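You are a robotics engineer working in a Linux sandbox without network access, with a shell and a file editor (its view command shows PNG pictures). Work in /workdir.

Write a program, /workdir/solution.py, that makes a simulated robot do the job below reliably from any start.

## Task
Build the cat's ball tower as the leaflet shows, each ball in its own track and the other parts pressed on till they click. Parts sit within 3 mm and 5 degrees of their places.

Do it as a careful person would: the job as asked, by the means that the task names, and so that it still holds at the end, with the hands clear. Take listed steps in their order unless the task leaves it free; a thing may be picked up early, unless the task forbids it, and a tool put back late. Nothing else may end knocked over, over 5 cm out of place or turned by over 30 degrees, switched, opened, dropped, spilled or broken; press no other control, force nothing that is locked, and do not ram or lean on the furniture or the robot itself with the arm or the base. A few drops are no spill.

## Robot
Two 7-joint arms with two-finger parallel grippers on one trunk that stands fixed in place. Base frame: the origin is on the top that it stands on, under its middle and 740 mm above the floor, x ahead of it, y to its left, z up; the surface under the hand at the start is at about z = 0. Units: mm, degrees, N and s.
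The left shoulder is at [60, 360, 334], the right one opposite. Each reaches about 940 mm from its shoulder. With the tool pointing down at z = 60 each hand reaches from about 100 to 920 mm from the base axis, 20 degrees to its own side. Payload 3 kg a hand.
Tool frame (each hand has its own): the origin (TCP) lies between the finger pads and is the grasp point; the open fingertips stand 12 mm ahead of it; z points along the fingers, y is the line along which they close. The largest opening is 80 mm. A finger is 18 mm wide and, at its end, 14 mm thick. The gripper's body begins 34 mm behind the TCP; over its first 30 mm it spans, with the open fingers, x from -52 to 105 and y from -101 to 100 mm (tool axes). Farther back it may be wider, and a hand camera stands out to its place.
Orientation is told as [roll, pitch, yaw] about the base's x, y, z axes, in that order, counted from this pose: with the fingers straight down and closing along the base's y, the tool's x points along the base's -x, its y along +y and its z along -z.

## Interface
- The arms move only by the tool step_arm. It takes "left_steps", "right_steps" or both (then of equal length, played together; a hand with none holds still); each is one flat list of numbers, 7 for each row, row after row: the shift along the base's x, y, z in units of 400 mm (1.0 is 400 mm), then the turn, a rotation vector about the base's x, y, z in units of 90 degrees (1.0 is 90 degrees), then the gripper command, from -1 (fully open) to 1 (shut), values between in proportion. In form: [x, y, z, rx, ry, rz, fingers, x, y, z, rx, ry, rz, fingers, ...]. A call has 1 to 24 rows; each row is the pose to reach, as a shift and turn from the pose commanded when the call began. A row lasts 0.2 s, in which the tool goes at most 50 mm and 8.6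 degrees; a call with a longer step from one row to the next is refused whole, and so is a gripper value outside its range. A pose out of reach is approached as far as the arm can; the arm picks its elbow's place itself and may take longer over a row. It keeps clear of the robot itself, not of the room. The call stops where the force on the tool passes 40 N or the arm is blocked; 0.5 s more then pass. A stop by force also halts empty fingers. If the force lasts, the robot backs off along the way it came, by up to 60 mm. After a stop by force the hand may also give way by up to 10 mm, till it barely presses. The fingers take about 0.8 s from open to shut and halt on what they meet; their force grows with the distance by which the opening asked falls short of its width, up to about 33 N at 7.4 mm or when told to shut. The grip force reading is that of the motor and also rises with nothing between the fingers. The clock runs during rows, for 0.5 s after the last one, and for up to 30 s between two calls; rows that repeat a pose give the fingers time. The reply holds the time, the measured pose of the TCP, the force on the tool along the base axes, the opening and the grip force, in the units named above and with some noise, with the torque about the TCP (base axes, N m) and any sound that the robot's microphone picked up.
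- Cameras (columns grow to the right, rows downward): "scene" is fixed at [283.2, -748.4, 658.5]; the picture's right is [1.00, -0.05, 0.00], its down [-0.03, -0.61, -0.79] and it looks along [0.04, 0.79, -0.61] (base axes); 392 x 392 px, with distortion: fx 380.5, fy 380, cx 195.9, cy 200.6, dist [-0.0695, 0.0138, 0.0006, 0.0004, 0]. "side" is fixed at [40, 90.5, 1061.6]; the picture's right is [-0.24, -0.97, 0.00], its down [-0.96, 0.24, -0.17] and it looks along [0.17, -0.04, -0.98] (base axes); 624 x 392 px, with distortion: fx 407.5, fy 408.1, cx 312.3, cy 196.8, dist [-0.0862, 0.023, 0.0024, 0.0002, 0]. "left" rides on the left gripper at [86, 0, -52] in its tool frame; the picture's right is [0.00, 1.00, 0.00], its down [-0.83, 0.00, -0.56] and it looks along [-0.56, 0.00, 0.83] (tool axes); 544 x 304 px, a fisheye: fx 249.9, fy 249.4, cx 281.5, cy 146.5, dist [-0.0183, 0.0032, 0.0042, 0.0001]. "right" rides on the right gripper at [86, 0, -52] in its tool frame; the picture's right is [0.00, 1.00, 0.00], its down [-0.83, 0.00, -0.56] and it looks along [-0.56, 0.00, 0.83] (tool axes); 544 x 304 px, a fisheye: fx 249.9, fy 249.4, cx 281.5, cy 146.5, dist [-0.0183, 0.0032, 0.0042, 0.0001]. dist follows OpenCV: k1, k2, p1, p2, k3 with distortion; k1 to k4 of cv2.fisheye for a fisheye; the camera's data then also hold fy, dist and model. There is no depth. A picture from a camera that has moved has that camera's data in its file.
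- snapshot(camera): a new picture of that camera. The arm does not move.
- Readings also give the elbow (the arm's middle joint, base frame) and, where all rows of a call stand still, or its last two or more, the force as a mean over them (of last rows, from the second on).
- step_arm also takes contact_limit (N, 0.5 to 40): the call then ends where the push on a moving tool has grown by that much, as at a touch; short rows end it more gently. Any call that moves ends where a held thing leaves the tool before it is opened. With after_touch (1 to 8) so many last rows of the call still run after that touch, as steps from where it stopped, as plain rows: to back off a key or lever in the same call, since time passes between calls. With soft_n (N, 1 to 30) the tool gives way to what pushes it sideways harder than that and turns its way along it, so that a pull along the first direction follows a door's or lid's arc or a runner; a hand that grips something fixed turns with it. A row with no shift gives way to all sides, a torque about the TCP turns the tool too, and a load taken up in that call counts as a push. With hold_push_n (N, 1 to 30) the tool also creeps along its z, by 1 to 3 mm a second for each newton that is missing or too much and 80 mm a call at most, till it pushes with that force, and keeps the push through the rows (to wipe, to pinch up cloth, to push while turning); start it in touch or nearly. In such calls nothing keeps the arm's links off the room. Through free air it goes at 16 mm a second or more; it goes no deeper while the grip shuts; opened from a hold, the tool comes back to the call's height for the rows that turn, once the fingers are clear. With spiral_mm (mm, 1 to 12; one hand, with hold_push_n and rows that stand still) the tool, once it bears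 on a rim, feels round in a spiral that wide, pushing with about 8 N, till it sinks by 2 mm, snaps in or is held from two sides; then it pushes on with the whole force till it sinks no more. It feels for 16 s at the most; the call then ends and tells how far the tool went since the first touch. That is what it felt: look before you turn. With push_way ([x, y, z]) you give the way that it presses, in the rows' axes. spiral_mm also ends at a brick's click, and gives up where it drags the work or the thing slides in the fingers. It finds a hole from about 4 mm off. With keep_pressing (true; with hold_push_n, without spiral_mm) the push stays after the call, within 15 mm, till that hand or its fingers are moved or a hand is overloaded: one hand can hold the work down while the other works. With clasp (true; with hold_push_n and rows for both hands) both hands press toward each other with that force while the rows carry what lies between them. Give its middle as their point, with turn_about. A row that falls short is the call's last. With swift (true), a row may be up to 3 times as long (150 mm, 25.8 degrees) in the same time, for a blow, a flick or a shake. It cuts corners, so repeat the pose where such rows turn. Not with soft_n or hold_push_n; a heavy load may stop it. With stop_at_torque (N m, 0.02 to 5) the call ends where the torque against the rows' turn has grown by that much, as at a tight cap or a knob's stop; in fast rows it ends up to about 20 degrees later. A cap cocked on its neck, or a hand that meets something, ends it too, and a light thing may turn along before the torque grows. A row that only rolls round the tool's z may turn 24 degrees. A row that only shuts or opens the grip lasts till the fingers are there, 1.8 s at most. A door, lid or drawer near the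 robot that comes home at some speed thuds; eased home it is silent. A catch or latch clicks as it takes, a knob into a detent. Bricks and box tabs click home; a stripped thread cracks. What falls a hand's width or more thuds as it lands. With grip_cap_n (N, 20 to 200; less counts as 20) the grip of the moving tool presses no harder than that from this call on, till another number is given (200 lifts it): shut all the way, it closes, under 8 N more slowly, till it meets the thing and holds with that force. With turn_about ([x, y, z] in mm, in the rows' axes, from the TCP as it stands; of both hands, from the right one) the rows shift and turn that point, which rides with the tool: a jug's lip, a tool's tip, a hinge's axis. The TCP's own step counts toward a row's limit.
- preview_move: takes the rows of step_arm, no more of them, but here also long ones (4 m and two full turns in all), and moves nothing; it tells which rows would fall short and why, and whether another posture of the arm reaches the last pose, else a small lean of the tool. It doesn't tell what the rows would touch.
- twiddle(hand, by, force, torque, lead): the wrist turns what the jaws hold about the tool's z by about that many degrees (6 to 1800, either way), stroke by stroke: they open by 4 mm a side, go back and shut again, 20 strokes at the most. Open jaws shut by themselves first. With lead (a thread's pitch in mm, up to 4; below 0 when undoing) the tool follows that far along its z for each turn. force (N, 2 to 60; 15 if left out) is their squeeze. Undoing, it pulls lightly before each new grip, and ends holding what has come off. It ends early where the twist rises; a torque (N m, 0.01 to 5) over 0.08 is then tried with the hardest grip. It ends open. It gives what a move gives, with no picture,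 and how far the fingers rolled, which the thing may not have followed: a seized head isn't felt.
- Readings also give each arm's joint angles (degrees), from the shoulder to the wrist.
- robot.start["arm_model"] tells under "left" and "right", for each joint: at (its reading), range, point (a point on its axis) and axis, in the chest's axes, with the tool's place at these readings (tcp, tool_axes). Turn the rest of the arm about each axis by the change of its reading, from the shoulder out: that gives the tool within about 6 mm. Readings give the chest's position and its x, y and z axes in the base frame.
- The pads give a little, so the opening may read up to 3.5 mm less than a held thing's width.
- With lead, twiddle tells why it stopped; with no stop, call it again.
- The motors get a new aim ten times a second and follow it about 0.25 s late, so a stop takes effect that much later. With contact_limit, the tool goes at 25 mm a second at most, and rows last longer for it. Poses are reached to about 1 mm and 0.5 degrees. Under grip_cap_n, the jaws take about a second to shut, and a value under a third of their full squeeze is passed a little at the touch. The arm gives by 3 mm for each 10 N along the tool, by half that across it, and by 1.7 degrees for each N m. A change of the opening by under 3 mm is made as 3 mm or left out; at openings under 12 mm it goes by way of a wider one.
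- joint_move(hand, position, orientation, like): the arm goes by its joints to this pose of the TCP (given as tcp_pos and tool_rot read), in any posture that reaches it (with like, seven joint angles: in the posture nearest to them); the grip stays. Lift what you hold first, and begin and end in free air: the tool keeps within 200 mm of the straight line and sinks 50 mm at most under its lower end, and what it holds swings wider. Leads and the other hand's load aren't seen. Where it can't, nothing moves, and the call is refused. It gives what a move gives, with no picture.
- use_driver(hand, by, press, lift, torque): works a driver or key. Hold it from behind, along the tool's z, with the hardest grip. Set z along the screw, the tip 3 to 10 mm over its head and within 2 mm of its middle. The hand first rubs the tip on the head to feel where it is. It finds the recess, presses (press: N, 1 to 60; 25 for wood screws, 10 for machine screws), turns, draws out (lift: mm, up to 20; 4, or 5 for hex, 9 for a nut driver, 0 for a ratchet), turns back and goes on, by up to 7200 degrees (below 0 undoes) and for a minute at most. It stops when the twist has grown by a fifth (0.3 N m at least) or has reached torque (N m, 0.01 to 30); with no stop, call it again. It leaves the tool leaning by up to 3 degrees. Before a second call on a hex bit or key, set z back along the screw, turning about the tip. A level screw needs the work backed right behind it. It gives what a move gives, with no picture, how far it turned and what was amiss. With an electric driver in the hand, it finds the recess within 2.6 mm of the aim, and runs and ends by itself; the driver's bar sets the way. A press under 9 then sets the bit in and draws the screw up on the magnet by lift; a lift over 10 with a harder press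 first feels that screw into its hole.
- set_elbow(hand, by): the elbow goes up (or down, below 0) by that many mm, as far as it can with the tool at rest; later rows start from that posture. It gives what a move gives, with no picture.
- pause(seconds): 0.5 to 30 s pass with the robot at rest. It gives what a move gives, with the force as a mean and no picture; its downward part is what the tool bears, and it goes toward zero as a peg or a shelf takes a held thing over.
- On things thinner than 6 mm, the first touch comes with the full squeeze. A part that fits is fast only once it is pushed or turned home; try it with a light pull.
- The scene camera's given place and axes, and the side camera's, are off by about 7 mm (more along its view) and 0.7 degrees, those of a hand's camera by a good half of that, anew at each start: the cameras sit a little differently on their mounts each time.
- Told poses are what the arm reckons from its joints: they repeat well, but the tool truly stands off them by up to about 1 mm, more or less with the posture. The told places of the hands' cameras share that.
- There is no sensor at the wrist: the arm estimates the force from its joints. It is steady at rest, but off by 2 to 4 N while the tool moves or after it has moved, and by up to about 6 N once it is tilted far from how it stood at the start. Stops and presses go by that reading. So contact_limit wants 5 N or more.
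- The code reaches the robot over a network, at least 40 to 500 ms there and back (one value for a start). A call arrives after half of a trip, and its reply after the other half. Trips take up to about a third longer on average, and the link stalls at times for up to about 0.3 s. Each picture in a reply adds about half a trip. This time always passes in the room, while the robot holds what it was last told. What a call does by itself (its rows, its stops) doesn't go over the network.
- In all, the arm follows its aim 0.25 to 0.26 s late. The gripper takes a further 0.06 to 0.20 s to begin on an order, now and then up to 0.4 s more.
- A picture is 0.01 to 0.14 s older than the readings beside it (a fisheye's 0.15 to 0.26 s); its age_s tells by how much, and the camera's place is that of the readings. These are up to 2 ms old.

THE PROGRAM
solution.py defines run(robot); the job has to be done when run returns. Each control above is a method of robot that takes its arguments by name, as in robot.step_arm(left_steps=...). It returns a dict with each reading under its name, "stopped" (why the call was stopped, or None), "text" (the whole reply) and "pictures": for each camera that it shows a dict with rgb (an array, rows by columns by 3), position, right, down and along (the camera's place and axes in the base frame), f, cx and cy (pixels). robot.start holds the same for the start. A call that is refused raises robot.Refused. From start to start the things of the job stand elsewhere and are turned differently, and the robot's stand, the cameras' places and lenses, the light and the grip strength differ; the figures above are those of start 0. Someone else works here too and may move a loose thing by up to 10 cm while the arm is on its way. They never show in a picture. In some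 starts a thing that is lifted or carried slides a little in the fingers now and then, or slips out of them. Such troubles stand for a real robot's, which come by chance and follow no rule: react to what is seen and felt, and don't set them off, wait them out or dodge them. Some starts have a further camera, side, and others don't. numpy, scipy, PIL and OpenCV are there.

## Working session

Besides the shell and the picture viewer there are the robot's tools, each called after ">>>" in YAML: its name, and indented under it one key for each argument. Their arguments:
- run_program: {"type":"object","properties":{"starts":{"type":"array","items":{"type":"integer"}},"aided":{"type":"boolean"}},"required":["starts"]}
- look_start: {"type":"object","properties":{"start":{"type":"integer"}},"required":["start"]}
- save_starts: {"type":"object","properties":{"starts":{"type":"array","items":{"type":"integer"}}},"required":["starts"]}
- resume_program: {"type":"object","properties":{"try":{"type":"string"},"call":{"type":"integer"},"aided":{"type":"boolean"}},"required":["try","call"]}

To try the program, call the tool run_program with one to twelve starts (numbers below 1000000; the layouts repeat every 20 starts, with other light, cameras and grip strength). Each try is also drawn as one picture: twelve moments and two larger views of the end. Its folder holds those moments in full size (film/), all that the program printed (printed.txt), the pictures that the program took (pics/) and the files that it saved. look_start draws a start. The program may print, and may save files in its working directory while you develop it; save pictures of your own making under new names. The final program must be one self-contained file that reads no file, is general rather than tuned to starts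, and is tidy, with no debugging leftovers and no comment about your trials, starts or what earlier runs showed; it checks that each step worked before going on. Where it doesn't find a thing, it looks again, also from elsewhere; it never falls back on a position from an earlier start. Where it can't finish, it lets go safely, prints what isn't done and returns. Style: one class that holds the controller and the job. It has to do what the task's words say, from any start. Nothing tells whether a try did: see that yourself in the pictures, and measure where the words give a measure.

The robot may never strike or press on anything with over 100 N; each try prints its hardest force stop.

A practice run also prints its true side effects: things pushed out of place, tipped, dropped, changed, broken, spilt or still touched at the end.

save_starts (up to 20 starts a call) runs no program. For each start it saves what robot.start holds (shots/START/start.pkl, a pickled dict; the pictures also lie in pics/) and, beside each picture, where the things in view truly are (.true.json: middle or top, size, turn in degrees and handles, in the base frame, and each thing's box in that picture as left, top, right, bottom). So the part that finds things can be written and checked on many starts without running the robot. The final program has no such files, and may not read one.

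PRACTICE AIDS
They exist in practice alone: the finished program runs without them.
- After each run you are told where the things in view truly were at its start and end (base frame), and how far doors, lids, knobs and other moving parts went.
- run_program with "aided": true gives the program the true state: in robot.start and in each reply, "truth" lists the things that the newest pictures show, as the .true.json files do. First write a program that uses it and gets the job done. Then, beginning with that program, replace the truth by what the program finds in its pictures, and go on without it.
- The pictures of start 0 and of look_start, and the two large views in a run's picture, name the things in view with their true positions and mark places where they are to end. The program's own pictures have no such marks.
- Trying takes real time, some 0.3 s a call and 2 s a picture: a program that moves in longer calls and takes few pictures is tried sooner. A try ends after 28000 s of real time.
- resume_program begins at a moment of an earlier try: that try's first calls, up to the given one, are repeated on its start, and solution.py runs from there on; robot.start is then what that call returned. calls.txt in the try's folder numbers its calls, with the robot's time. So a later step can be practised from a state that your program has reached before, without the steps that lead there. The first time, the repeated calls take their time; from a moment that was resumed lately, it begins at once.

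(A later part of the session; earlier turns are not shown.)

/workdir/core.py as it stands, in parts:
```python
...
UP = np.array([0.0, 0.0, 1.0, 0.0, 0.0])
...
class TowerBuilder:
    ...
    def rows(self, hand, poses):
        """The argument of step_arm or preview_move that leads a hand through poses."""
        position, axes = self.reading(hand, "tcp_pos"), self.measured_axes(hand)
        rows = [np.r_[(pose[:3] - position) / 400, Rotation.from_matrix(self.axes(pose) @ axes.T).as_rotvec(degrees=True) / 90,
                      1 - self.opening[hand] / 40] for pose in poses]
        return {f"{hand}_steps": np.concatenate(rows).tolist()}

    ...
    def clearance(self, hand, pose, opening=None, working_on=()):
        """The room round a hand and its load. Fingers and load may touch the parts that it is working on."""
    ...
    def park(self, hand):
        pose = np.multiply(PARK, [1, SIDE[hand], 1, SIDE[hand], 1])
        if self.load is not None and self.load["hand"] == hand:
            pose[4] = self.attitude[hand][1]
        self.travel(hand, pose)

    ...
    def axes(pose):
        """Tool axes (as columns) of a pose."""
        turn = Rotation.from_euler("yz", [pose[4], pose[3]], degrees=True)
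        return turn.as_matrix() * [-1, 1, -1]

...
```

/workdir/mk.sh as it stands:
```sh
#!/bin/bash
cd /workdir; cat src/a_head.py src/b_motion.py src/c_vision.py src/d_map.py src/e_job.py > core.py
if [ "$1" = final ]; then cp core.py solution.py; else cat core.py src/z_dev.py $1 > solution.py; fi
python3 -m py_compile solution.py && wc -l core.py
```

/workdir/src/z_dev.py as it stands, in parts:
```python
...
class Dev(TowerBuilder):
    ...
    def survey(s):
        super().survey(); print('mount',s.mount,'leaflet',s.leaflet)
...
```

```bash
cd /workdir && for s in 1 2; do echo "#### $s"; grep -v "fit \(red\|yellow\|blue\|base\)\|^ *$" runs/021_start$s/printed.txt | cut -c1-170 | grep -v "fit .* [lr]1 " ; done
```

```text
#### 1
mount {'left': array([-0.38,  1.  ,  1.77, -0.09,  0.  , -0.28]), 'right': array([ 1.77, -3.04, -8.58, -0.2 ,  0.17,  0.29])} leaflet (array([ 1.  , -0.02]), array([0.02,
== [24] t=43.1 add red
  [34] hold red off [-0.45  0.    7.26] axis [ 0.34 -0.   -0.94] w 30.4 pose [296.7 266.6  26.7 -45.   20. ]
  [39] hold red off [0.13 0.39 3.44] axis [ 0.01 -0.   -1.  ] w 30.4 pose [294.9   7.9 125.1 -30.    0. ]
== [47] t=80.2 add orange
    [53] fit orange l2 [449.32 265.48   4.37  -0.1    0.01] 0.89 err [-0.68  0.48  0.37] tilt 0
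  [57] hold orange off [-0.07 -0.   31.73] axis [-0.  0. -1.] w 43.4 pose [449.2 265.2  36.1   0.    0. ]
  [62] hold orange off [-0.93  0.74 31.34] axis [-0.  0. -1.] w 43.7 pose [365.6  -31.6  121.9  -30.    -0.12]
  [67] touch [365.98 -32.83  58.06   0.     0.14] [364.8  -33.    89.4  -30.    -0.12] [1.6 0.9 1.6]
   [68] t=115.3 step_arm ['heard: snap']
  [69] pressed 1 [365.3  -32.6   87.9  -30.    -0.12] [1.7 0.4 2.2] 43.7
== [74] t=123.6 add yellow
  [84] hold yellow off [0.05 0.   6.78] axis [ 0.18 -0.   -0.98] w 30.4 pose [288.8 194.2  28.9 -15.   10. ]
  [88] hold yellow off [-0.32  0.34  6.75] axis [-0. -0. -1.] w 30.4 pose [308.1   1.6 169.2 -30.    0. ]
== [96] t=157.8 add green
    [107] fit green r2 [ 469.83 -380.64    3.73   -0.04   -0.02] 0.96 err [ 0.83  0.36 -0.27] tilt 0
  [111] hold green off [-0.48  0.   32.27] axis [-0. -0. -1.] w 43.4 pose [ 469.3 -380.6   36.     0.     0. ]
  [116] hold green off [-1.1  -0.09 31.82] axis [-0. -0. -1.] w 43.9 pose [365.   -33.3  166.2   30.    -0.08]
  [121] touch [365.97 -32.48 104.69   0.31  -0.19] [364.8  -33.1  136.5   30.    -0.08] [1.3 0.2 0.5]
   [122] t=201.6 step_arm ['heard: snap']
  [123] pressed 1 [364.8  -33.   132.3   30.    -0.08] [5.4 2.9 0.3] 43.9
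== [128] t=210.4 add blue
  [140] hold blue off [0.13 0.   6.56] axis [ 0.5  -0.   -0.87] w 30.4 pose [303.  340.8  26.1 -45.   30. ]
  [144] hold blue off [0.25 0.61 5.67] axis [ 0. -0. -1.] w 30.4 pose [319.7  -6.1 213.2 -30.    0. ]
== [152] t=249.5 add roof
    [163] fit roof r2 [ 317.92 -299.07    3.1     0.      0.03] 0.97 err [-0.08 -0.07 -0.9 ] tilt 0
  [167] hold roof off [-5.5  -0.   32.54] axis [ 0.17 -0.   -0.99] w 39.5 pose [ 318.1 -298.9   36.1    0.    10. ]
   [170] t=276.2 step_arm ['stopped in row 5 (right hand): the held thing left the tool; the commanded pose is now the measured one']
adding the roof part: the roof part slipped out of the fingers
== [170] t=276.2 add roof
    [176] fit roof r2 [ 318.73 -299.39    3.64    0.27    0.41] 0.98 err [-0.27 -0.39 -0.36] tilt 0
  [180] hold roof off [-6.4   0.   32.44] axis [ 0.17 -0.   -0.98] w 39.5 pose [ 318.3 -299.1   36.7    0.    10. ]
  [185] hold roof off [-6.71 -0.18 32.94] axis [ 0.17 -0.   -0.98] w 39.5 pose [365.1  -33.7  211.1   30.     9.98]
  [190] touch [365.16 -32.68 144.69   0.04   0.24] [364.4  -32.9  178.3   30.    10.01] [ 1.6 -0.2  2.6]
   [191] t=309.6 step_arm ['heard: snap']
  [192] pressed 1 [364.7  -33.1  176.8   30.    10.01] [ 5.  -1.3  1.5] 39.3
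== [197] t=318.4 add stalk
    [203] fit stalk r2 [ 307.91 -432.65    6.08   -0.04    0.06] 0.86 err [-0.09  0.35 -0.42] tilt 0
  [207] hold stalk off [-31.15   0.    85.42] axis [ 0.34 -0.   -0.94] w 12.5 pose [ 307.9 -432.5   97.   -15.    20. ]
  [211] hold stalk off [-32.    -0.26  85.25] axis [ 0.35 -0.   -0.94] w 12.5 pose [365.   -32.8  293.2   30.    19.95]
  [215] touch [364.92 -32.6  169.45   0.03   0.4 ] [365.1  -32.2  260.5   30.    20.46] [-0.1 -1.3  6.5]
   [216] t=353.0 step_arm ['heard: snap']
  [217] pressed 1 [364.9  -32.5  257.9   30.    20.46] [ 0.7 -0.5  3.3] 12.5
== [222] t=361.3 add pompom
    [228] fit pompom r2 [ 530.37 -114.46   16.17    0.     -0.  ] 0.89 err [ 0.37 -0.46  0.17] tilt 0
  [232] hold pompom off [-0.54  0.    2.04] axis [-0.    0.01 -1.  ] w 34.1 pose [ 530.  -115.2   18.2   15.     0. ]
  [237] hold pompom off [-1.25 -0.19  2.44] axis [-0.    0.01 -1.  ] w 34.1 pose [364.8 -33.6 323.   30.   -0.2]
   [249] t=407.1 step_arm ['heard: snap']
  [249] touch None [365.5 -32.9 306.6  30.    0. ] [ 1.7 -0.6  2.2]
  [249] pressed 1 [365.5 -32.9 306.6  30.    0. ] [ 1.7 -0.6  2.2] 0.0
The tower is built.
#### 2
mount {'left': array([ 0.24,  2.01, -5.71, -0.12, -0.16, -0.31]), 'right': array([-4.76,  5.55,  3.46, -0.47,  0.06,  0.08])} leaflet (array([ 1.  , -0.02]), array([0.02,
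== [24] t=44.3 add red
  [34] hold red off [0.57 0.   7.22] axis [ 0.18 -0.01 -0.98] w 30.4 pose [288.8 230.9  28.2 -30.   10. ]
  [39] hold red off [0.44 0.61 7.22] axis [-0. -0. -1.] w 30.4 pose [322.9 -35.2 125.3 -30.    0. ]
== [47] t=83.5 add orange
    [53] fit orange l2 [442.34 239.42   3.66   0.07   0.  ] 0.78 err [ 0.34  0.42 -0.34] tilt 0
  [57] hold orange off [-0.03 -0.   32.24] axis [-0.  0. -1.] w 43.6 pose [442.3 239.4  35.9 -15.    0. ]
   [60] t=104.5 step_arm ['stopped in row 5 (left hand): the held thing left the tool; the commanded pose is now the measured one']
adding the orange part: the orange part slipped out of the fingers
== [60] t=104.5 add orange
    [66] fit orange l2 [442.65 241.4    3.89   0.09  -0.11] 0.85 err [-0.35  0.4  -0.11] tilt 0
  [70] hold orange off [ 0.41  0.   32.01] axis [ 0.   -0.01 -1.  ] w 43.8 pose [443.1 241.5  35.9 -15.    0. ]
  [75] hold orange off [ 0.24  0.99 32.01] axis [ 0.   -0.01 -1.  ] w 43.8 pose [392.   -74.3  121.8  -30.     0.08]
  [80] touch [392.48 -74.79  57.08   0.21  -0.15] [392.3  -75.7   89.1  -30.     0.12] [-0.2  0.  -1.3]
   [81] t=139.6 step_arm ['heard: snap']
  [83] pressed 1 [392.3  -75.5   87.8  -30.     0.12] [-1.3  0.6  1.3] 43.8
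== [88] t=149.6 add yellow
  [98] hold yellow off [0.31 0.   7.26] axis [-0.01  0.   -1.  ] w 30.4 pose [285.5 157.2  29.5 -15.    0. ]
  [102] hold yellow off [0.27 0.57 7.81] axis [ 0. -0. -1.] w 30.4 pose [335.  -41.5 169.7 -30.    0. ]
== [110] t=185.2 add green
    [121] fit green r2 [ 465.51 -404.55    4.52    0.02    0.01] 0.89 err [-0.49  0.45  0.52] tilt 0
  [125] hold green off [-0.03  0.   31.88] axis [ 0.  0. -1.] w 43.5 pose [ 465.6 -404.6   36.4    0.     0. ]
  [130] hold green off [ 0.01  0.27 32.24] axis [ 0.  0. -1.] w 43.9 pose [391.2  -74.8  165.7   15.     0.19]
  [135] touch [391.5  -74.82 101.76   0.04   0.  ] [391.7  -75.1  134.    15.     0.21] [ 0.4 -0.4  0.5]
   [136] t=230.4 step_arm ['heard: snap']
  [137] pressed 1 [391.6  -75.3  132.8   15.     0.21] [ 1.5 -2.3 -0.3] 43.9
== [142] t=238.8 add blue
  [154] hold blue off [-0.45 -0.    7.22] axis [ 0.5   0.   -0.87] w 30.4 pose [290.4 304.4  27.2 -60.   30. ]
  [158] hold blue off [-0.2   0.57  3.91] axis [-0.    0.01 -1.  ] w 30.4 pose [344.5 -48.  213.3 -30.    0. ]
== [166] t=279.5 add roof
    [177] fit roof r2 [ 311.74 -327.02    4.17    0.     -0.03] 1.00 err [-0.26  0.98  0.17] tilt 0
  [181] hold roof off [-11.59  -0.    31.04] axis [ 0.34 -0.   -0.94] w 39.4 pose [ 311.4 -326.4   37.3    0.    20. ]
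  [186] hold roof off [-11.24   0.53  31.23] axis [ 0.34 -0.   -0.94] w 39.4 pose [391.4  -74.4  210.7   15.    19.93]
  [191] touch [391.21 -74.56 145.51  -0.07  -0.07] [391.4  -75.   178.7   15.    19.95] [0.4 0.4 1.2]
   [192] t=322.7 step_arm ['heard: snap']
  [193] pressed 1 [391.6  -75.3  177.4   15.    19.95] [0.  0.2 1.3] 39.4
== [198] t=331.5 add stalk
    [204] fit stalk r2 [ 304.56 -460.28    8.22    0.04    0.05] 0.95 err [-2.44  0.72  1.72] tilt 0
  [208] hold stalk off [-31.26  -0.    85.76] axis [ 0.34 -0.   -0.94] w 12.4 pose [ 304.4 -460.7   99.5  -15.    20. ]
  [212] hold stalk off [-33.17   0.22  86.23] axis [ 0.36  0.   -0.93] w 12.4 pose [391.8  -74.5  293.5   15.    19.94]
  [216] touch [392.61 -74.4  170.71  -0.21  -0.52] [391.9  -74.5  263.1   15.    21.05] [-0.4  0.1  0.5]
   [217] t=365.9 step_arm ['heard: snap']
  [219] pressed 1 [391.8  -74.9  261.1   15.    21.05] [-1.2 -1.   2.6] 12.4
== [224] t=376.5 add pompom
    [230] fit pompom r2 [ 517.77 -270.09   19.79    0.     -0.  ] 0.97 err [-0.23  0.91 -0.21] tilt 0
adding the pompom part: the hand met something beside the pompom part
== [234] t=396.8 add pompom
    [240] fit pompom r2 [ 516.86 -270.46   20.49    0.     -0.  ] 0.99 err [-1.14  0.54  0.49] tilt 0
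  [244] hold pompom off [0.44 0.   2.11] axis [ 0.    0.01 -1.  ] w 34.0 pose [ 517.3 -270.5   22.6    0.     0. ]
  [249] hold pompom off [-0.04  0.42  2.78] axis [ 0.    0.01 -1.  ] w 34.0 pose [392.  -75.5 323.7  15.    0.1]
  [261] touch None [392.4 -73.9 307.6  15.    0. ] [0.9 0.4 1. ]
   [262] t=445.8 step_arm ['heard: snap']
  [264] pressed 1 [392.2 -73.9 306.2  15.    0. ] [1.4 1.7 1.4] 0.0
The tower is built.
```

```bash
cd /workdir && for s in 4 5; do echo "#### $s"; grep -v "fit \|^ *$" runs/021_start$s/printed.txt | cut -c1-190 ; done
```

```text
#### 4
mount {'left': array([-0.04,  2.18, -5.27, -0.21, -0.23,  0.04]), 'right': array([-0.45,  0.29,  8.06, -0.17,  0.16,  0.09])} leaflet (array([1.  , 0.02]), array([-0.02,  1.  ]), np.float64(
== [24] t=40.3 add red
  [36] hold red off [-0.41  0.    6.73] axis [ 0.64 -0.   -0.77] w 30.4 pose [201.9 307.8  26.4   0.   40. ]
  [41] hold red off [-0.1  -0.1   6.78] axis [ 0. -0. -1.] w 30.4 pose [203.4  40.6 124.8 -30.    0. ]
== [49] t=81.9 add orange
  [59] hold orange off [ 0.36  0.   32.34] axis [-0. -0. -1.] w 43.7 pose [353.4 313.3  36.6   0.    0. ]
  [64] hold orange off [ 0.31  0.14 32.49] axis [-0. -0. -1.] w 43.9 pose [273.7    0.2  121.6  -30.    -0.06]
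  [69] touch [273.72  -0.05  57.41   0.22   0.01] [274.    -0.3   89.9  -30.    -0.02] [-0.3  1.3 -1.8]
   [70] t=114.2 step_arm ['heard: snap']
  [71] pressed 1 [273.9   -0.3   88.5  -30.    -0.02] [-1.   1.6 -1.3] 43.9
== [76] t=122.1 add yellow
  [86] hold yellow off [-0.23  0.    7.33] axis [ 0.64 -0.   -0.77] w 30.4 pose [200.  231.2  28.2 -15.   40. ]
  [90] hold yellow off [0.02 0.09 7.67] axis [ 0. -0. -1.] w 30.4 pose [215.7  33.6 169.4 -30.    0. ]
== [98] t=154.2 add green
  [113] hold green off [ 0.35  0.   32.37] axis [ 0.01 -0.   -1.  ] w 43.6 pose [ 363.3 -351.7   36.5    0.     0. ]
  [118] hold green off [ 0.9   0.24 32.23] axis [ 0.01 -0.   -1.  ] w 43.9 pose [274.3    0.6  166.9   30.     0.31]
  [123] touch [273.48   0.38 101.57   0.22  -0.16] [274.4    0.7  133.8   30.     0.35] [ 0.  -4.3  3.5]
   [124] t=194.2 step_arm ['heard: snap', 'stops so far: 1, the hardest at 46 N', 'stopped in row 3 (right hand): the force on the tool passed its limit at 46 N (the readings are from after 
  [124] pressed 1 [273.9    0.6  132.6   30.     0.35] [-1.3 -6.4  4.3] 43.9
   [125] t=195.6 step_arm ['stops so far: 1, the hardest at 46 N']
   [126] t=198.2 step_arm ['stops so far: 1, the hardest at 46 N']
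   [127] t=200.2 step_arm ['stops so far: 1, the hardest at 46 N']
   [128] t=201.2 step_arm ['stops so far: 1, the hardest at 46 N']
== [129] t=201.2 add blue
   [131] t=205.3 step_arm ['stops so far: 1, the hardest at 46 N']
   [132] t=207.1 step_arm ['stops so far: 1, the hardest at 46 N']
   [134] t=210.1 step_arm ['stops so far: 1, the hardest at 46 N']
   [136] t=212.6 step_arm ['stops so far: 1, the hardest at 46 N']
   [138] t=214.1 step_arm ['stops so far: 1, the hardest at 46 N']
   [139] t=216.1 step_arm ['stops so far: 1, the hardest at 46 N']
   [140] t=217.9 step_arm ['stops so far: 1, the hardest at 46 N']
   [141] t=219.6 step_arm ['stops so far: 1, the hardest at 46 N']
  [141] hold blue off [ 0.07 -0.    7.06] axis [ 0.77 -0.   -0.64] w 30.4 pose [204.7 379.8  25.1 -30.   50. ]
   [142] t=221.6 step_arm ['stops so far: 1, the hardest at 46 N']
   [144] t=225.7 step_arm ['stops so far: 1, the hardest at 46 N']
  [145] hold blue off [0.64 0.05 7.05] axis [ 0.  0. -1.] w 30.4 pose [226.6  26.6 213.8 -30.    0. ]
   [146] t=228.6 step_arm ['stops so far: 1, the hardest at 46 N']
   [147] t=230.4 step_arm ['stops so far: 1, the hardest at 46 N']
   [148] t=232.4 step_arm ['stops so far: 1, the hardest at 46 N']
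   [149] t=233.9 step_arm ['stops so far: 1, the hardest at 46 N']
   [150] t=236.3 step_arm ['stops so far: 1, the hardest at 46 N']
   [151] t=238.1 step_arm ['stops so far: 1, the hardest at 46 N']
   [152] t=239.8 step_arm ['stops so far: 1, the hardest at 46 N']
== [153] t=239.8 add roof
   [155] t=243.8 step_arm ['stops so far: 1, the hardest at 46 N']
   [157] t=247.9 step_arm ['stops so far: 1, the hardest at 46 N']
   [159] t=249.0 step_arm ['stops so far: 1, the hardest at 46 N']
   [161] t=252.0 step_arm ['stops so far: 1, the hardest at 46 N']
   [163] t=254.4 step_arm ['stops so far: 1, the hardest at 46 N']
   [165] t=256.2 step_arm ['stops so far: 1, the hardest at 46 N']
   [166] t=258.0 step_arm ['stops so far: 1, the hardest at 46 N']
   [167] t=259.6 step_arm ['stops so far: 1, the hardest at 46 N']
   [168] t=261.3 step_arm ['stops so far: 1, the hardest at 46 N']
  [168] hold roof off [-21.31   0.    25.78] axis [ 0.64  0.   -0.77] w 37.6 pose [ 218.2 -259.4   38.2   15.    40. ]
   [169] t=263.3 step_arm ['stops so far: 1, the hardest at 46 N']
   [171] t=265.7 step_arm ['stops so far: 1, the hardest at 46 N']
   [172] t=268.7 step_arm ['stops so far: 1, the hardest at 46 N']
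  [173] hold roof off [-21.04  -0.09  26.26] axis [ 0.64  0.   -0.77] w 37.6 pose [273.7    1.3  210.3   30.    40.01]
   [175] t=270.7 step_arm ['stops so far: 1, the hardest at 46 N']
   [176] t=272.1 step_arm ['stops so far: 1, the hardest at 46 N']
   [177] t=273.5 step_arm ['stops so far: 1, the hardest at 46 N']
   [178] t=276.2 step_arm ['stops so far: 1, the hardest at 46 N']
  [178] touch [273.04   0.08 146.16  -0.07  -0.17] [273.6    0.5  179.8   30.    40.01] [ 1.8 -1.7  0.4]
   [179] t=278.8 step_arm ['heard: snap', 'stops so far: 1, the hardest at 46 N']
   [180] t=279.8 step_arm ['stops so far: 1, the hardest at 46 N']
  [180] pressed 1 [273.5    0.6  178.6   30.    40.01] [ 0.4 -1.6 -3.5] 37.6
   [181] t=280.8 step_arm ['stops so far: 1, the hardest at 46 N']
   [182] t=283.4 step_arm ['stops so far: 1, the hardest at 46 N']
   [183] t=285.4 step_arm ['stops so far: 1, the hardest at 46 N']
   [184] t=286.6 step_arm ['stops so far: 1, the hardest at 46 N']
== [185] t=286.6 add stalk
   [186] t=288.6 step_arm ['stops so far: 1, the hardest at 46 N']
   [188] t=292.0 step_arm ['stops so far: 1, the hardest at 46 N']
   [190] t=294.7 step_arm ['stops so far: 1, the hardest at 46 N']
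   [192] t=296.2 step_arm ['stops so far: 1, the hardest at 46 N']
   [193] t=298.4 step_arm ['stops so far: 1, the hardest at 46 N']
   [194] t=300.1 step_arm ['stops so far: 1, the hardest at 46 N']
   [195] t=301.3 step_arm ['stops so far: 1, the hardest at 46 N']
  [195] hold stalk off [-69.77  -0.    58.91] axis [ 0.76  0.   -0.65] w 12.6 pose [ 197.9 -391.7   98.4  -15.    50. ]
   [196] t=303.3 step_arm ['stops so far: 1, the hardest at 46 N']
   [198] t=307.9 step_arm ['stops so far: 1, the hardest at 46 N']
  [199] hold stalk off [-70.61  -1.06  57.03] axis [ 0.78  0.01 -0.63] w 12.6 pose [272.8    1.4  293.5   30.    49.67]
   [200] t=309.9 step_arm ['stops so far: 1, the hardest at 46 N']
   [201] t=311.3 step_arm ['stops so far: 1, the hardest at 46 N']
   [202] t=312.7 step_arm ['stops so far: 1, the hardest at 46 N']
   [203] t=315.4 step_arm ['stops so far: 1, the hardest at 46 N']
  [203] touch [273.57   0.59 171.34  -0.44  -0.17] [273.4    1.6  262.1   30.    51.23] [ 2.4 -1.1  1.1]
   [204] t=318.0 step_arm ['heard: snap', 'stops so far: 1, the hardest at 46 N']
   [205] t=319.0 step_arm ['stops so far: 1, the hardest at 46 N']
  [205] pressed 1 [273.2    1.   261.    30.    51.23] [ 0.3 -5.1 -2.2] 12.6
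   [206] t=321.0 step_arm ['stops so far: 1, the hardest at 46 N']
   [207] t=323.6 step_arm ['stops so far: 1, the hardest at 46 N']
   [208] t=325.6 step_arm ['stops so far: 1, the hardest at 46 N']
   [209] t=326.8 step_arm ['stops so far: 1, the hardest at 46 N']
== [210] t=326.8 add pompom
   [212] t=331.1 step_arm ['stops so far: 1, the hardest at 46 N']
   [213] t=333.5 step_arm ['stops so far: 1, the hardest at 46 N']
   [215] t=337.1 step_arm ['stops so far: 1, the hardest at 46 N']
   [217] t=339.5 step_arm ['stops so far: 1, the hardest at 46 N']
   [219] t=341.0 step_arm ['stops so far: 1, the hardest at 46 N']
   [220] t=343.6 step_arm ['stops so far: 1, the hardest at 46 N']
   [221] t=345.2 step_arm ['stops so far: 1, the hardest at 46 N']
   [222] t=346.9 step_arm ['stops so far: 1, the hardest at 46 N']
  [222] hold pompom off [-0.38  0.    2.08] axis [ 0.17 -0.   -0.99] w 33.8 pose [451.1  45.   18.8 -15.   10. ]
   [223] t=349.0 step_arm ['stops so far: 1, the hardest at 46 N']
   [225] t=351.4 step_arm ['stops so far: 1, the hardest at 46 N']
   [226] t=354.4 step_arm ['stops so far: 1, the hardest at 46 N']
  [227] hold pompom off [-0.79  0.28  3.12] axis [ 0.17 -0.   -0.99] w 33.8 pose [273.9   1.  323.2 -30.    9.9]
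   [228] t=356.4 step_arm ['stops so far: 1, the hardest at 46 N']
   [229] t=358.0 step_arm ['stops so far: 1, the hardest at 46 N']
   [230] t=359.3 step_arm ['stops so far: 1, the hardest at 46 N']
   [231] t=362.5 step_arm ['stops so far: 1, the hardest at 46 N']
   [233] t=363.7 step_arm ['stops so far: 1, the hardest at 46 N']
   [234] t=367.1 step_arm ['stops so far: 1, the hardest at 46 N']
   [235] t=368.5 step_arm ['stops so far: 1, the hardest at 46 N']
   [237] t=370.2 step_arm ['stops so far: 1, the hardest at 46 N']
   [238] t=372.1 step_arm ['stops so far: 1, the hardest at 46 N']
   [239] t=375.4 step_arm ['heard: snap', 'stops so far: 1, the hardest at 46 N']
  [239] touch None [274.    0.1 306.1 -30.    0. ] [-0.4  0.9  0.2]
  [239] pressed 1 [274.    0.1 306.1 -30.    0. ] [-0.4  0.9  0.2] 0.0
   [240] t=377.1 step_arm ['stops so far: 1, the hardest at 46 N']
   [241] t=378.7 step_arm ['stops so far: 1, the hardest at 46 N']
   [242] t=380.5 step_arm ['stops so far: 1, the hardest at 46 N']
   [245] t=384.5 step_arm ['stops so far: 1, the hardest at 46 N']
The tower is built.
#### 5
mount {'left': array([ 1.99,  0.71,  1.96, -0.38, -0.12, -0.22]), 'right': array([-3.64, -0.11, -1.42,  0.1 , -0.17, -0.18])} leaflet (array([1.  , 0.03]), array([-0.03,  1.  ]), np.float64(
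== [24] t=46.4 add red
   [26] t=50.1 preview_move ["left hand would fall short: row 11 (row 11: the arm would meet the robot's body; short by 36.0 mm and 0.0 degrees; no clear posture reaches the last p"]
   [27] t=50.1 preview_move ["left hand would fall short: row 12 (row 12: the arm would meet the robot's body; short by 36.0 mm and 0.0 degrees; no clear posture reaches the last p"]
  [36] hold red off [ 0.3  -0.    7.27] axis [ 0.64 -0.   -0.77] w 30.6 pose [192.9 258.4  24.9 -45.   40. ]
  [41] hold red off [0.93 0.52 6.59] axis [-0. -0. -1.] w 30.6 pose [201.9   9.4 125.7 -30.    0. ]
== [49] t=87.1 add orange
  [59] hold orange off [-0.36  0.   32.06] axis [-0.  0. -1.] w 43.7 pose [344.2 269.8  35.4 -15.    0. ]
  [64] hold orange off [-0.22  0.7  31.47] axis [-0.  0. -1.] w 43.9 pose [271.5  -29.6  121.8  -30.    -0.11]
  [69] touch [272.37 -29.96  57.53   0.13   0.03] [271.8 -30.5  89.  -30.   -0.1] [ 0.3 -2.1 -1.3]
   [70] t=125.1 step_arm ['heard: snap']
  [71] pressed 1 [272.1 -30.4  87.4 -30.   -0.1] [ 0.5 -4.9 -1.5] 43.9
== [76] t=134.0 add yellow
  [86] hold yellow off [ 0.34 -0.    6.89] axis [ 0.5  -0.   -0.87] w 30.6 pose [191.3 185.7  27.6 -30.   30. ]
  [90] hold yellow off [0.39 0.64 6.93] axis [ 0.  0. -1.] w 30.6 pose [214.1   3.  169.2 -30.    0. ]
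== [98] t=171.2 add green
  [113] hold green off [-0.14 -0.   31.73] axis [ 0.  0. -1.] w 43.5 pose [ 368.7 -365.2   35.5    0.     0. ]
  [118] hold green off [-0.23  0.61 31.53] axis [ 0.  0. -1.] w 43.7 pose [272.6  -30.4  165.9   30.     0.02]
  [123] touch [273.07 -28.9  102.27   0.09   0.36] [273.4  -29.6  133.8   30.     0.03] [-0.4 -0.1 -0.7]
   [124] t=216.9 step_arm ['heard: snap', 'stops so far: 1, the hardest at 49 N', 'stopped in row 3 (right hand): the force on the tool passed its limit at 49 N (the readings are from after 
  [124] pressed 1 [273.1  -29.9  131.9   30.     0.03] [-2.8 -1.9  4.5] 43.7
   [125] t=218.1 step_arm ['stops so far: 1, the hardest at 49 N']
   [126] t=220.9 step_arm ['stops so far: 1, the hardest at 49 N']
   [127] t=223.1 step_arm ['stops so far: 1, the hardest at 49 N']
   [128] t=224.6 step_arm ['stops so far: 1, the hardest at 49 N']
== [129] t=224.6 add blue
   [131] t=229.4 step_arm ['stops so far: 1, the hardest at 49 N']
   [132] t=231.4 step_arm ['stops so far: 1, the hardest at 49 N']
   [134] t=234.0 step_arm ['stops so far: 1, the hardest at 49 N']
   [135] t=236.5 step_arm ['stops so far: 1, the hardest at 49 N']
   [136] t=239.5 step_arm ['stops so far: 1, the hardest at 49 N']
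   [138] t=242.4 step_arm ['stops so far: 1, the hardest at 49 N']
   [140] t=244.5 step_arm ['stops so far: 1, the hardest at 49 N']
   [141] t=246.9 step_arm ['stops so far: 1, the hardest at 49 N']
   [142] t=248.7 step_arm ['stops so far: 1, the hardest at 49 N']
   [143] t=250.5 step_arm ['stops so far: 1, the hardest at 49 N']
  [143] hold blue off [-0.09 -0.    6.61] axis [ 0.77  0.   -0.64] w 30.6 pose [195.1 335.5  24.5 -30.   50. ]
   [144] t=252.8 step_arm ['stops so far: 1, the hardest at 49 N']
   [146] t=255.1 step_arm ['stops so far: 1, the hardest at 49 N']
   [147] t=258.9 step_arm ['stops so far: 1, the hardest at 49 N']
  [148] hold blue off [0.82 0.25 5.9 ] axis [ 0.  0. -1.] w 30.6 pose [225.9  -2.1 212.7 -30.    0. ]
   [149] t=262.0 step_arm ['stops so far: 1, the hardest at 49 N']
   [150] t=264.3 step_arm ['stops so far: 1, the hardest at 49 N']
   [151] t=266.6 step_arm ['stops so far: 1, the hardest at 49 N']
   [152] t=268.4 step_arm ['stops so far: 1, the hardest at 49 N']
   [153] t=271.0 step_arm ['stops so far: 1, the hardest at 49 N']
   [154] t=273.0 step_arm ['stops so far: 1, the hardest at 49 N']
   [155] t=274.4 step_arm ['stops so far: 1, the hardest at 49 N']
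== [156] t=274.4 add roof
   [158] t=279.4 step_arm ['stops so far: 1, the hardest at 49 N']
   [160] t=284.2 step_arm ['stops so far: 1, the hardest at 49 N']
   [162] t=285.9 step_arm ['stops so far: 1, the hardest at 49 N']
   [164] t=289.1 step_arm ['stops so far: 1, the hardest at 49 N']
   [166] t=292.1 step_arm ['stops so far: 1, the hardest at 49 N']
   [168] t=293.9 step_arm ['stops so far: 1, the hardest at 49 N']
   [169] t=295.9 step_arm ['stops so far: 1, the hardest at 49 N']
   [170] t=298.0 step_arm ['stops so far: 1, the hardest at 49 N']
   [171] t=299.9 step_arm ['stops so far: 1, the hardest at 49 N']
  [171] hold roof off [-21.46   0.    25.21] axis [ 0.64 -0.   -0.77] w 39.1 pose [ 212.6 -291.1   36.3   15.    40. ]
   [172] t=302.1 step_arm ['stops so far: 1, the hardest at 49 N']
   [174] t=304.9 step_arm ['stops so far: 1, the hardest at 49 N']
   [175] t=308.2 step_arm ['stops so far: 1, the hardest at 49 N']
  [176] hold roof off [-21.44   0.62  25.66] axis [ 0.64 -0.   -0.77] w 39.1 pose [272.8 -30.3 211.2  30.   40. ]
   [178] t=310.9 step_arm ['stops so far: 1, the hardest at 49 N']
   [179] t=312.6 step_arm ['stops so far: 1, the hardest at 49 N']
   [180] t=314.0 step_arm ['stops so far: 1, the hardest at 49 N']
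   [181] t=317.4 step_arm ['stops so far: 1, the hardest at 49 N']
  [181] touch [272.65 -29.64 144.56   0.07   0.04] [273.  -30.1 178.   30.   40. ] [ 0.5 -1.1 -0.2]
   [182] t=320.2 step_arm ['heard: snap', 'stops so far: 1, the hardest at 49 N']
   [183] t=321.4 step_arm ['stops so far: 1, the hardest at 49 N']
  [183] pressed 1 [272.6 -30.3 176.7  30.   40. ] [ 1.6 -0.2 -5. ] 39.1
   [184] t=322.7 step_arm ['stops so far: 1, the hardest at 49 N']
   [185] t=325.5 step_arm ['stops so far: 1, the hardest at 49 N']
   [186] t=327.7 step_arm ['stops so far: 1, the hardest at 49 N']
   [187] t=329.2 step_arm ['stops so far: 1, the hardest at 49 N']
== [188] t=329.2 add stalk
   [189] t=331.4 step_arm ['stops so far: 1, the hardest at 49 N']
   [191] t=335.2 step_arm ['stops so far: 1, the hardest at 49 N']
   [193] t=338.4 step_arm ['stops so far: 1, the hardest at 49 N']
   [195] t=340.4 step_arm ['stops so far: 1, the hardest at 49 N']
   [196] t=342.9 step_arm ['stops so far: 1, the hardest at 49 N']
   [197] t=344.7 step_arm ['stops so far: 1, the hardest at 49 N']
   [198] t=346.1 step_arm ['stops so far: 1, the hardest at 49 N']
  [198] hold stalk off [-58.69  -0.    69.82] axis [ 0.64 -0.   -0.77] w 12.4 pose [ 208.9 -425.   100.2  -15.    40. ]
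   [199] t=348.3 step_arm ['stops so far: 1, the hardest at 49 N']
   [201] t=353.2 step_arm ['stops so far: 1, the hardest at 49 N']
   [203] t=355.9 step_arm ['stops so far: 1, the hardest at 49 N']
   [204] t=357.5 step_arm ['stops so far: 1, the hardest at 49 N']
   [205] t=358.9 step_arm ['stops so far: 1, the hardest at 49 N']
   [206] t=361.7 step_arm ['stops so far: 1, the hardest at 49 N']
  [206] touch [272.2  -29.25 172.39   0.46   0.24] [272.3  -29.9  263.6   30.    39.93] [ 0.5 -1.1 -0.4]
   [207] t=364.6 step_arm ['heard: snap', 'stops so far: 1, the hardest at 49 N']
   [208] t=365.8 step_arm ['stops so far: 1, the hardest at 49 N']
  [208] pressed 1 [272.2  -30.4  261.5   30.    39.93] [ 1.1 -1.1 -0.9] 12.4
   [209] t=367.0 step_arm ['stops so far: 1, the hardest at 49 N']
   [210] t=369.9 step_arm ['stops so far: 1, the hardest at 49 N']
   [211] t=372.1 step_arm ['stops so far: 1, the hardest at 49 N']
   [212] t=374.0 step_arm ['stops so far: 1, the hardest at 49 N']
== [213] t=374.0 add pompom
   [214] t=377.6 step_arm ['stops so far: 1, the hardest at 49 N']
   [216] t=381.6 step_arm ['stops so far: 1, the hardest at 49 N']
   [217] t=382.8 step_arm ['stops so far: 1, the hardest at 49 N']
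   [219] t=385.9 step_arm ['stops so far: 1, the hardest at 49 N']
   [221] t=388.0 step_arm ['stops so far: 1, the hardest at 49 N']
   [222] t=390.8 step_arm ['stops so far: 1, the hardest at 49 N']
   [223] t=392.6 step_arm ['stops so far: 1, the hardest at 49 N']
   [224] t=393.9 step_arm ['stops so far: 1, the hardest at 49 N']
  [224] hold pompom off [0.09 0.   2.23] axis [-0.  0. -1.] w 34.3 pose [ 273.  -181.1   19.4   90.     0. ]
   [225] t=396.1 step_arm ['stops so far: 1, the hardest at 49 N']
   [227] t=399.9 step_arm ['stops so far: 1, the hardest at 49 N']
   [228] t=402.9 step_arm ['stops so far: 1, the hardest at 49 N']
  [229] hold pompom off [-0.87  0.34  3.32] axis [-0.  0. -1.] w 34.3 pose [272.3 -30.  323.   30.   -0.1]
   [230] t=405.5 step_arm ['stops so far: 1, the hardest at 49 N']
   [231] t=407.3 step_arm ['stops so far: 1, the hardest at 49 N']
   [232] t=408.9 step_arm ['stops so far: 1, the hardest at 49 N']
   [233] t=412.2 step_arm ['stops so far: 1, the hardest at 49 N']
   [235] t=413.9 step_arm ['stops so far: 1, the hardest at 49 N']
   [236] t=417.5 step_arm ['stops so far: 1, the hardest at 49 N']
   [237] t=419.1 step_arm ['stops so far: 1, the hardest at 49 N']
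   [239] t=420.7 step_arm ['stops so far: 1, the hardest at 49 N']
   [240] t=422.7 step_arm ['stops so far: 1, the hardest at 49 N']
   [241] t=425.9 step_arm ['stops so far: 1, the hardest at 49 N']
  [241] touch None [273.6 -29.1 308.   30.    0. ] [ 0.7 -0.9  2.1]
   [242] t=428.7 step_arm ['heard: snap', 'stops so far: 1, the hardest at 49 N']
   [243] t=429.9 step_arm ['stops so far: 1, the hardest at 49 N']
  [243] pressed 1 [273.3 -29.1 307.   30.    0. ] [ 0.7 -1.1  3.7] 0.0
   [244] t=431.7 step_arm ['stops so far: 1, the hardest at 49 N']
   [245] t=433.6 step_arm ['stops so far: 1, the hardest at 49 N']
   [246] t=435.2 step_arm ['stops so far: 1, the hardest at 49 N']
   [249] t=439.7 step_arm ['stops so far: 1, the hardest at 49 N']
The tower is built.
```

```bash
cd /workdir && cat > src/z_dev.py.new <<'EOF'
EOF
rm src/z_dev.py.new
sed -i "s/'taken','every row','truth'))/'taken','every row','truth','stops so far'))/" src/z_dev.py
cat > exp21.py <<'EOF'

def run(robot):
    d=Dev(robot); d.survey()
    d.park('right'); d.park('left')
    for name in ('red','blue'):
      place=d.at[name]; print(name,place)
      for hand in ('left','right'):
        print(hand)
        for pitch in (-20,-10,0,10,20,30,40,45,50,55,60,70):
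            line=f'{pitch:4d} '
            for yaw in range(-120,121,15):
                pose=np.r_[place[:3],yaw,pitch]; pose[:3]-=7*d.axes(pose)[:,2]
                room=min(d.clearance(hand,pose+r*UP,52,(name,)) for r in (0,30,65))
                wp=[np.r_[d.pose(hand)[:3],yaw,pitch]] if 0 else []
                poses=[]; before=d.pose(hand)
                for p in [pose+300*UP+[40,0,0,0,0],pose+105*UP,pose+50*UP,pose]:
                    c=1+int(np.linalg.norm(p[:3]-before[:3])/150+np.linalg.norm(p[3:]-before[3:])/50)
                    poses+=list(np.linspace(before,p,c+1)[1:]); before=p
                t=robot.preview_move(**d.rows(hand,poses))['text']
                ok='ok' if 'short' not in t else ('an' if 'another posture' in t else '--')
                line+=f'{ok}{room:4.0f} '
                if yaw==0 and pitch in(0,40) and name=='red': print('      ',t[:400].replace('\n','|'))
            print(line)
    print(' '*2500)
EOF
./mk.sh exp21.py
```

```text
1073 core.py
```

>>> run_program:
  starts: [0]

```text
start 0: the program ran to its end; ended at 244 s after 842 calls; force stops 0; side effects: none; picture: runs/022_start0/film.png
truly, at the start (base frame, mm): cat tower base middle [239.0, 24.0, 34.0], turned 101.0 degrees; track ball middle [193.0, 322.0, 22.0], turned -90.0 degrees; track ball middle [193.0, 247.0, 22.0], turned -90.0 degrees; track ball middle [193.0, 397.0, 22.0], turned -90.0 degrees; middle ball track middle [348.0, 332.0, 32.0], turned -90.0 degrees; upper ball track middle [377.0, -297.0, 32.0], turned -88.0 degrees; tower roof middle [226.0, -213.0, 22.0], turned -88.0 degrees; spring stalk middle [215.0, -347.0, 58.0], turned -88.0 degrees; felt pompom middle [409.0, -52.0, 17.0], turned 160.0 degrees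; cat tower leaflet middle [586.0, 60.0, 133.0], turned -91.0 degrees; first cat tower tray middle [298.0, 312.0, 6.0], turned -90.0 degrees; blue t-shirt middle [299.0, 556.0, 39.0], its own corners (two of the hem, then the upper outer ends) [[303.0, 478.0, 7.0], [272.0, 561.0, 2.0], [398.0, 575.0, 1.0], [227.0, 499.0, 3.0]], the middle of its top edge [374.0, 616.0, 7.0], 15% lying open; second cat tower tray middle [308.0, -259.0, 9.0], turned -88.0 degrees
truly, at the end (base frame, mm): cat tower base middle [239.0, 24.0, 34.0], turned 101.0 degrees; track ball middle [193.0, 322.0, 22.0], turned -90.0 degrees; track ball middle [193.0, 247.0, 22.0], turned -90.0 degrees; track ball middle [193.0, 397.0, 22.0], turned -90.0 degrees; middle ball track middle [348.0, 332.0, 32.0], turned -90.0 degrees; upper ball track middle [377.0, -297.0, 32.0], turned -88.0 degrees; tower roof middle [226.0, -213.0, 22.0], turned -88.0 degrees; spring stalk middle [215.0, -347.0, 58.0], turned -88.0 degrees; felt pompom middle [409.0, -52.0, 17.0], turned 160.0 degrees; blue t-shirt middle [299.0, 556.0, 39.0], its own corners (two of the hem, then the upper outer ends) [[303.0, 478.0, 7.0], [272.0, 561.0, 2.0], [398.0, 575.0, 1.0], [227.0, 499.0, 3.0]], the middle of its top edge [374.0, 616.0, 7.0], 15% lying open; first cat tower tray middle [298.0, 312.0, 6.0], turned -90.0 degrees; second cat tower tray middle [308.0, -259.0, 9.0], turned -88.0 degrees
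```

```bash
cd /workdir && grep -v "fit \|^ *$" runs/022_start0/printed.txt | cut -c1-420
```

```text
mount {'left': array([-0.18,  1.16, -1.85, -0.16,  0.34,  0.01]), 'right': array([ 3.9 ,  3.1 , -1.11, -0.61,  0.01, -0.01])} leaflet (array([ 1.  , -0.02]), array([0.02, 1.  ]), np.float64(488.0), np.float64(67.03578835834287), np.float64(235.28776797760116))
red [190.4  319.45  20.09   0.     0.  ]
left
 -20 -- -35 -- -40 -- -46 -- -60 -- -77 -- -79 -- -84 -- -83 -- -87 -- -76 -- -75 -- -59 -- -45 -- -40 -- -34 -- -14 --  12 
 -10 -- -41 -- -40 -- -46 -- -53 -- -57 -- -67 -- -59 -- -56 -- -59 -- -67 -- -58 -- -52 -- -45 -- -40 -- -40 -- -28 --  -8 
       left hand would fall short: row 4, 5, 6, 7 (row 4: the arm would meet the robot's body; short by 87.0 mm and 0.0 degrees; no clear posture reaches the last pose from here)
   0 -- -44 -- -40 -- -45 -- -44 -- -29 -- -35 -- -46 -- -42 -- -46 -- -33 -- -31 -- -44 -- -44 -- -40 -- -45 -- -44 -- -29 
  10 -- -45 -- -40 -- -40 -- -28 --  -9 -- -29 -- -36 -- -32 -- -36 -- -28 -- -10 -- -30 -- -41 -- -40 -- -46 -- -53 -- -57 
  20 -- -45 -- -40 -- -34 -- -14 --  -6 -- -20 -- -23 -- -19 -- -23 -- -20 --  -5 -- -16 -- -35 -- -40 -- -46 -- -60 -- -77 
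  30 -- -45 -- -40 -- -29 --  -6 --  -0 --  -8 --  -8 --  -3 --  -8 --  -8 --   1 --  -8 -- -30 -- -40 -- -46 -- -61 -- -77 
       left hand would fall short: row 6 (row 6: the arm would meet the robot's body; short by 29.0 mm and 0.0 degrees; no clear posture reaches the last pose from here; it does with the tool turned by [-8.0, 11.0, 7.0] degrees about the base axes)
  40 -- -45 -- -39 -- -23 -- -10 an   6 --   7 --   6 --   3 --   7 --   4 an   6 --  -0 -- -25 -- -40 -- -46 -- -61 -- -81 
  45 -- -45 -- -38 -- -20 -- -15 an   4 ok  -2 ok  -2 ok   1 ok   1 ok   1 an  -1 --  -1 -- -22 -- -39 -- -46 -- -61 -- -85 
  50 -- -45 -- -37 -- -17 -- -11 an   3 ok  -6 ok  -5 ok  -6 ok  -6 ok  -6 an  -6 --  -6 -- -19 -- -38 -- -46 -- -61 -- -83 
  55 -- -45 -- -35 -- -14 -- -13 an  -3 ok  -9 ok  -6 ok  -6 ok  -6 ok  -6 an  -6 --  -9 -- -16 -- -36 -- -46 -- -61 -- -85 
  60 -- -45 -- -34 -- -11 -- -14 an  -7 ok -10 ok -10 ok  -8 ok  -8 ok  -8 an -10 -- -10 -- -13 -- -35 -- -46 -- -61 -- -85 
  70 -- -45 -- -30 -- -15 -- -15 an -15 ok -15 ok -15 ok -15 ok -15 ok -15 an -15 -- -15 -- -15 -- -32 -- -46 -- -61 -- -85 
right
 -20 -- -35 -- -40 -- -46 -- -60 -- -77 -- -79 -- -84 -- -83 -- -87 -- -76 -- -75 -- -59 -- -45 -- -40 -- -34 -- -14 --  12 
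 -10 -- -41 -- -40 -- -46 -- -53 -- -57 -- -67 -- -59 -- -56 -- -59 -- -67 -- -58 -- -52 -- -45 -- -40 -- -40 -- -28 --  -8 
       right hand would fall short: row 6, 7, 8, 9, 10 (row 6: the arm would meet the other arm; short by 61.0 mm and 3.0 degrees; no clear posture reaches the last pose from here)
   0 -- -44 -- -40 -- -45 -- -44 -- -29 -- -35 -- -46 -- -42 -- -46 -- -33 -- -31 -- -44 -- -44 -- -40 -- -45 -- -44 -- -29 
  10 -- -45 -- -40 -- -40 -- -28 --  -9 -- -29 -- -36 -- -32 -- -36 -- -28 -- -10 -- -30 -- -41 -- -40 -- -46 -- -53 -- -57 
  20 -- -45 -- -40 -- -34 -- -14 --  -6 -- -20 -- -23 -- -19 -- -23 -- -20 --  -5 -- -16 -- -35 -- -40 -- -46 -- -60 -- -77 
  30 -- -45 -- -40 -- -29 --  -6 --  -0 --  -8 --  -8 --  -3 --  -8 --  -8 --   1 --  -8 -- -30 -- -40 -- -46 -- -61 -- -77 
       right hand would fall short: row 6, 7, 8, 9, 10 (row 6: the arm would meet the other arm; short by 30.0 mm and 0.0 degrees; no clear posture reaches the last pose from here; it does with the tool turned by [8.0, 11.0, -7.0] degrees about the base axes)
  40 -- -45 -- -39 -- -23 -- -10 --   6 --   7 --   6 --   3 --   7 --   4 --   6 --  -0 -- -25 -- -40 -- -46 -- -61 -- -81 
  45 -- -45 -- -38 -- -20 -- -15 an   4 ok  -2 ok  -2 ok   1 an   1 an   1 --  -1 --  -1 -- -22 -- -39 -- -46 -- -61 -- -85 
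  50 -- -45 -- -37 -- -17 -- -11 an   3 ok  -6 ok  -5 ok  -6 an  -6 an  -6 --  -6 --  -6 -- -19 -- -38 -- -46 -- -61 -- -83 
  55 -- -45 -- -35 -- -14 -- -13 an  -3 ok  -9 ok  -6 ok  -6 an  -6 --  -6 --  -6 --  -9 -- -16 -- -36 -- -46 -- -61 -- -85 
  60 -- -45 -- -34 -- -11 -- -14 an  -7 ok -10 ok -10 ok  -8 an  -8 --  -8 -- -10 -- -10 -- -13 -- -35 -- -46 -- -61 -- -85 
  70 -- -45 -- -30 -- -15 -- -15 an -15 ok -15 ok -15 ok -15 an -15 -- -15 -- -15 -- -15 -- -15 -- -32 -- -46 -- -61 -- -85 
blue [189.87 394.87  19.95  -0.     0.  ]
left
 -20 an   7 -- -19 -- -38 -- -42 -- -48 -- -63 -- -79 -- -82 -- -83 -- -86 -- -86 -- -75 -- -75 -- -60 -- -46 -- -42 -- -35 
 -10 -- -13 -- -32 -- -43 -- -42 -- -48 -- -56 -- -57 -- -69 -- -61 -- -58 -- -60 -- -69 -- -60 -- -54 -- -46 -- -42 -- -41 
   0 -- -34 -- -46 -- -46 -- -42 -- -47 -- -46 -- -31 -- -38 -- -48 -- -44 -- -48 -- -34 -- -34 -- -46 -- -46 -- -42 -- -47 
  10 -- -60 -- -54 -- -46 -- -42 -- -41 -- -29 -- -12 -- -32 -- -38 -- -34 -- -38 -- -29 -- -13 -- -32 -- -43 -- -42 -- -48 
  20 -- -75 -- -60 -- -46 -- -42 -- -35 -- -14 --  -9 -- -23 -- -25 -- -21 -- -25 -- -21 --  -5 -- -19 -- -38 -- -42 -- -48 
  30 -- -75 -- -60 -- -46 -- -42 -- -29 --  -6 --  -3 -- -10 --  -9 --  -5 -- -10 -- -10 --  -0 -- -11 -- -33 -- -42 -- -48 
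  40 -- -83 -- -60 -- -46 -- -40 -- -23 --   2 an   6 --   4 --   8 --  12 --   7 --   5 an   8 --  -3 -- -28 -- -42 -- -48 
  45 -- -82 -- -60 -- -46 -- -39 -- -20 --  -1 an  -3 ok   3 ok   5 ok  12 ok  10 ok  10 an  10 --   0 -- -25 -- -41 -- -48 
  50 -- -83 -- -60 -- -46 -- -38 -- -17 --  -6 an  -5 ok   0 ok   0 ok   1 ok   4 ok   4 an   4 --   4 -- -22 -- -40 -- -48 
  55 -- -83 -- -60 -- -46 -- -36 -- -14 --  -8 an  -7 ok  -2 ok  -1 ok  -4 ok   2 ok   2 an   2 --   3 -- -19 -- -39 -- -48 
  60 -- -83 -- -60 -- -46 -- -34 -- -11 -- -10 an  -9 ok  -9 ok  -8 ok -10 ok  -3 ok  -3 an  -3 --  -3 -- -16 -- -38 -- -48 
  70 -- -83 -- -60 -- -46 -- -31 -- -15 -- -15 an -15 ok -15 ok -15 ok -15 ok -15 ok -15 an -15 an -15 -- -15 -- -35 -- -48 
right
 -20 --   7 -- -19 -- -38 -- -42 -- -48 -- -63 -- -79 -- -82 -- -83 -- -86 -- -86 -- -75 -- -75 -- -60 -- -46 -- -42 -- -35 
 -10 -- -13 -- -32 -- -43 -- -42 -- -48 -- -56 -- -57 -- -69 -- -61 -- -58 -- -60 -- -69 -- -60 -- -54 -- -46 -- -42 -- -41 
   0 -- -34 -- -46 -- -46 -- -42 -- -47 -- -46 -- -31 -- -38 -- -48 -- -44 -- -48 -- -34 -- -34 -- -46 -- -46 -- -42 -- -47 
  10 -- -60 -- -54 -- -46 -- -42 -- -41 -- -29 -- -12 -- -32 -- -38 -- -34 -- -38 -- -29 -- -13 -- -32 -- -43 -- -42 -- -48 
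  20 -- -75 -- -60 -- -46 -- -42 -- -35 -- -14 --  -9 -- -23 -- -25 -- -21 -- -25 -- -21 --  -5 -- -19 -- -38 -- -42 -- -48 
  30 -- -75 -- -60 -- -46 -- -42 -- -29 --  -6 --  -3 -- -10 --  -9 --  -5 -- -10 -- -10 --  -0 -- -11 -- -33 -- -42 -- -48 
  40 -- -83 -- -60 -- -46 -- -40 -- -23 --   2 an   6 --   4 --   8 --  12 --   7 --   5 --   8 --  -3 -- -28 -- -42 -- -48 
  45 -- -82 -- -60 -- -46 -- -39 -- -20 --  -1 an  -3 an   3 --   5 --  11 --   8 --  10 --  10 --   0 -- -25 -- -41 -- -48 
  50 -- -83 -- -60 -- -46 -- -38 -- -17 --  -6 an  -5 an   0 --   0 --   1 --   4 --   4 --   4 --   4 -- -22 -- -40 -- -48 
  55 -- -83 -- -60 -- -46 -- -36 -- -14 --  -8 an  -7 an  -2 --  -1 --  -4 --   2 --   2 --   2 --   3 -- -19 -- -39 -- -48 
  60 -- -83 -- -60 -- -46 -- -34 -- -11 -- -10 an  -9 an  -9 --  -8 -- -10 --  -3 --  -3 --  -3 --  -3 -- -16 -- -38 -- -48 
  70 -- -83 -- -60 -- -46 -- -31 -- -15 -- -15 an -15 -- -15 -- -15 -- -15 -- -15 -- -15 -- -15 -- -15 -- -15 -- -35 -- -48 
```

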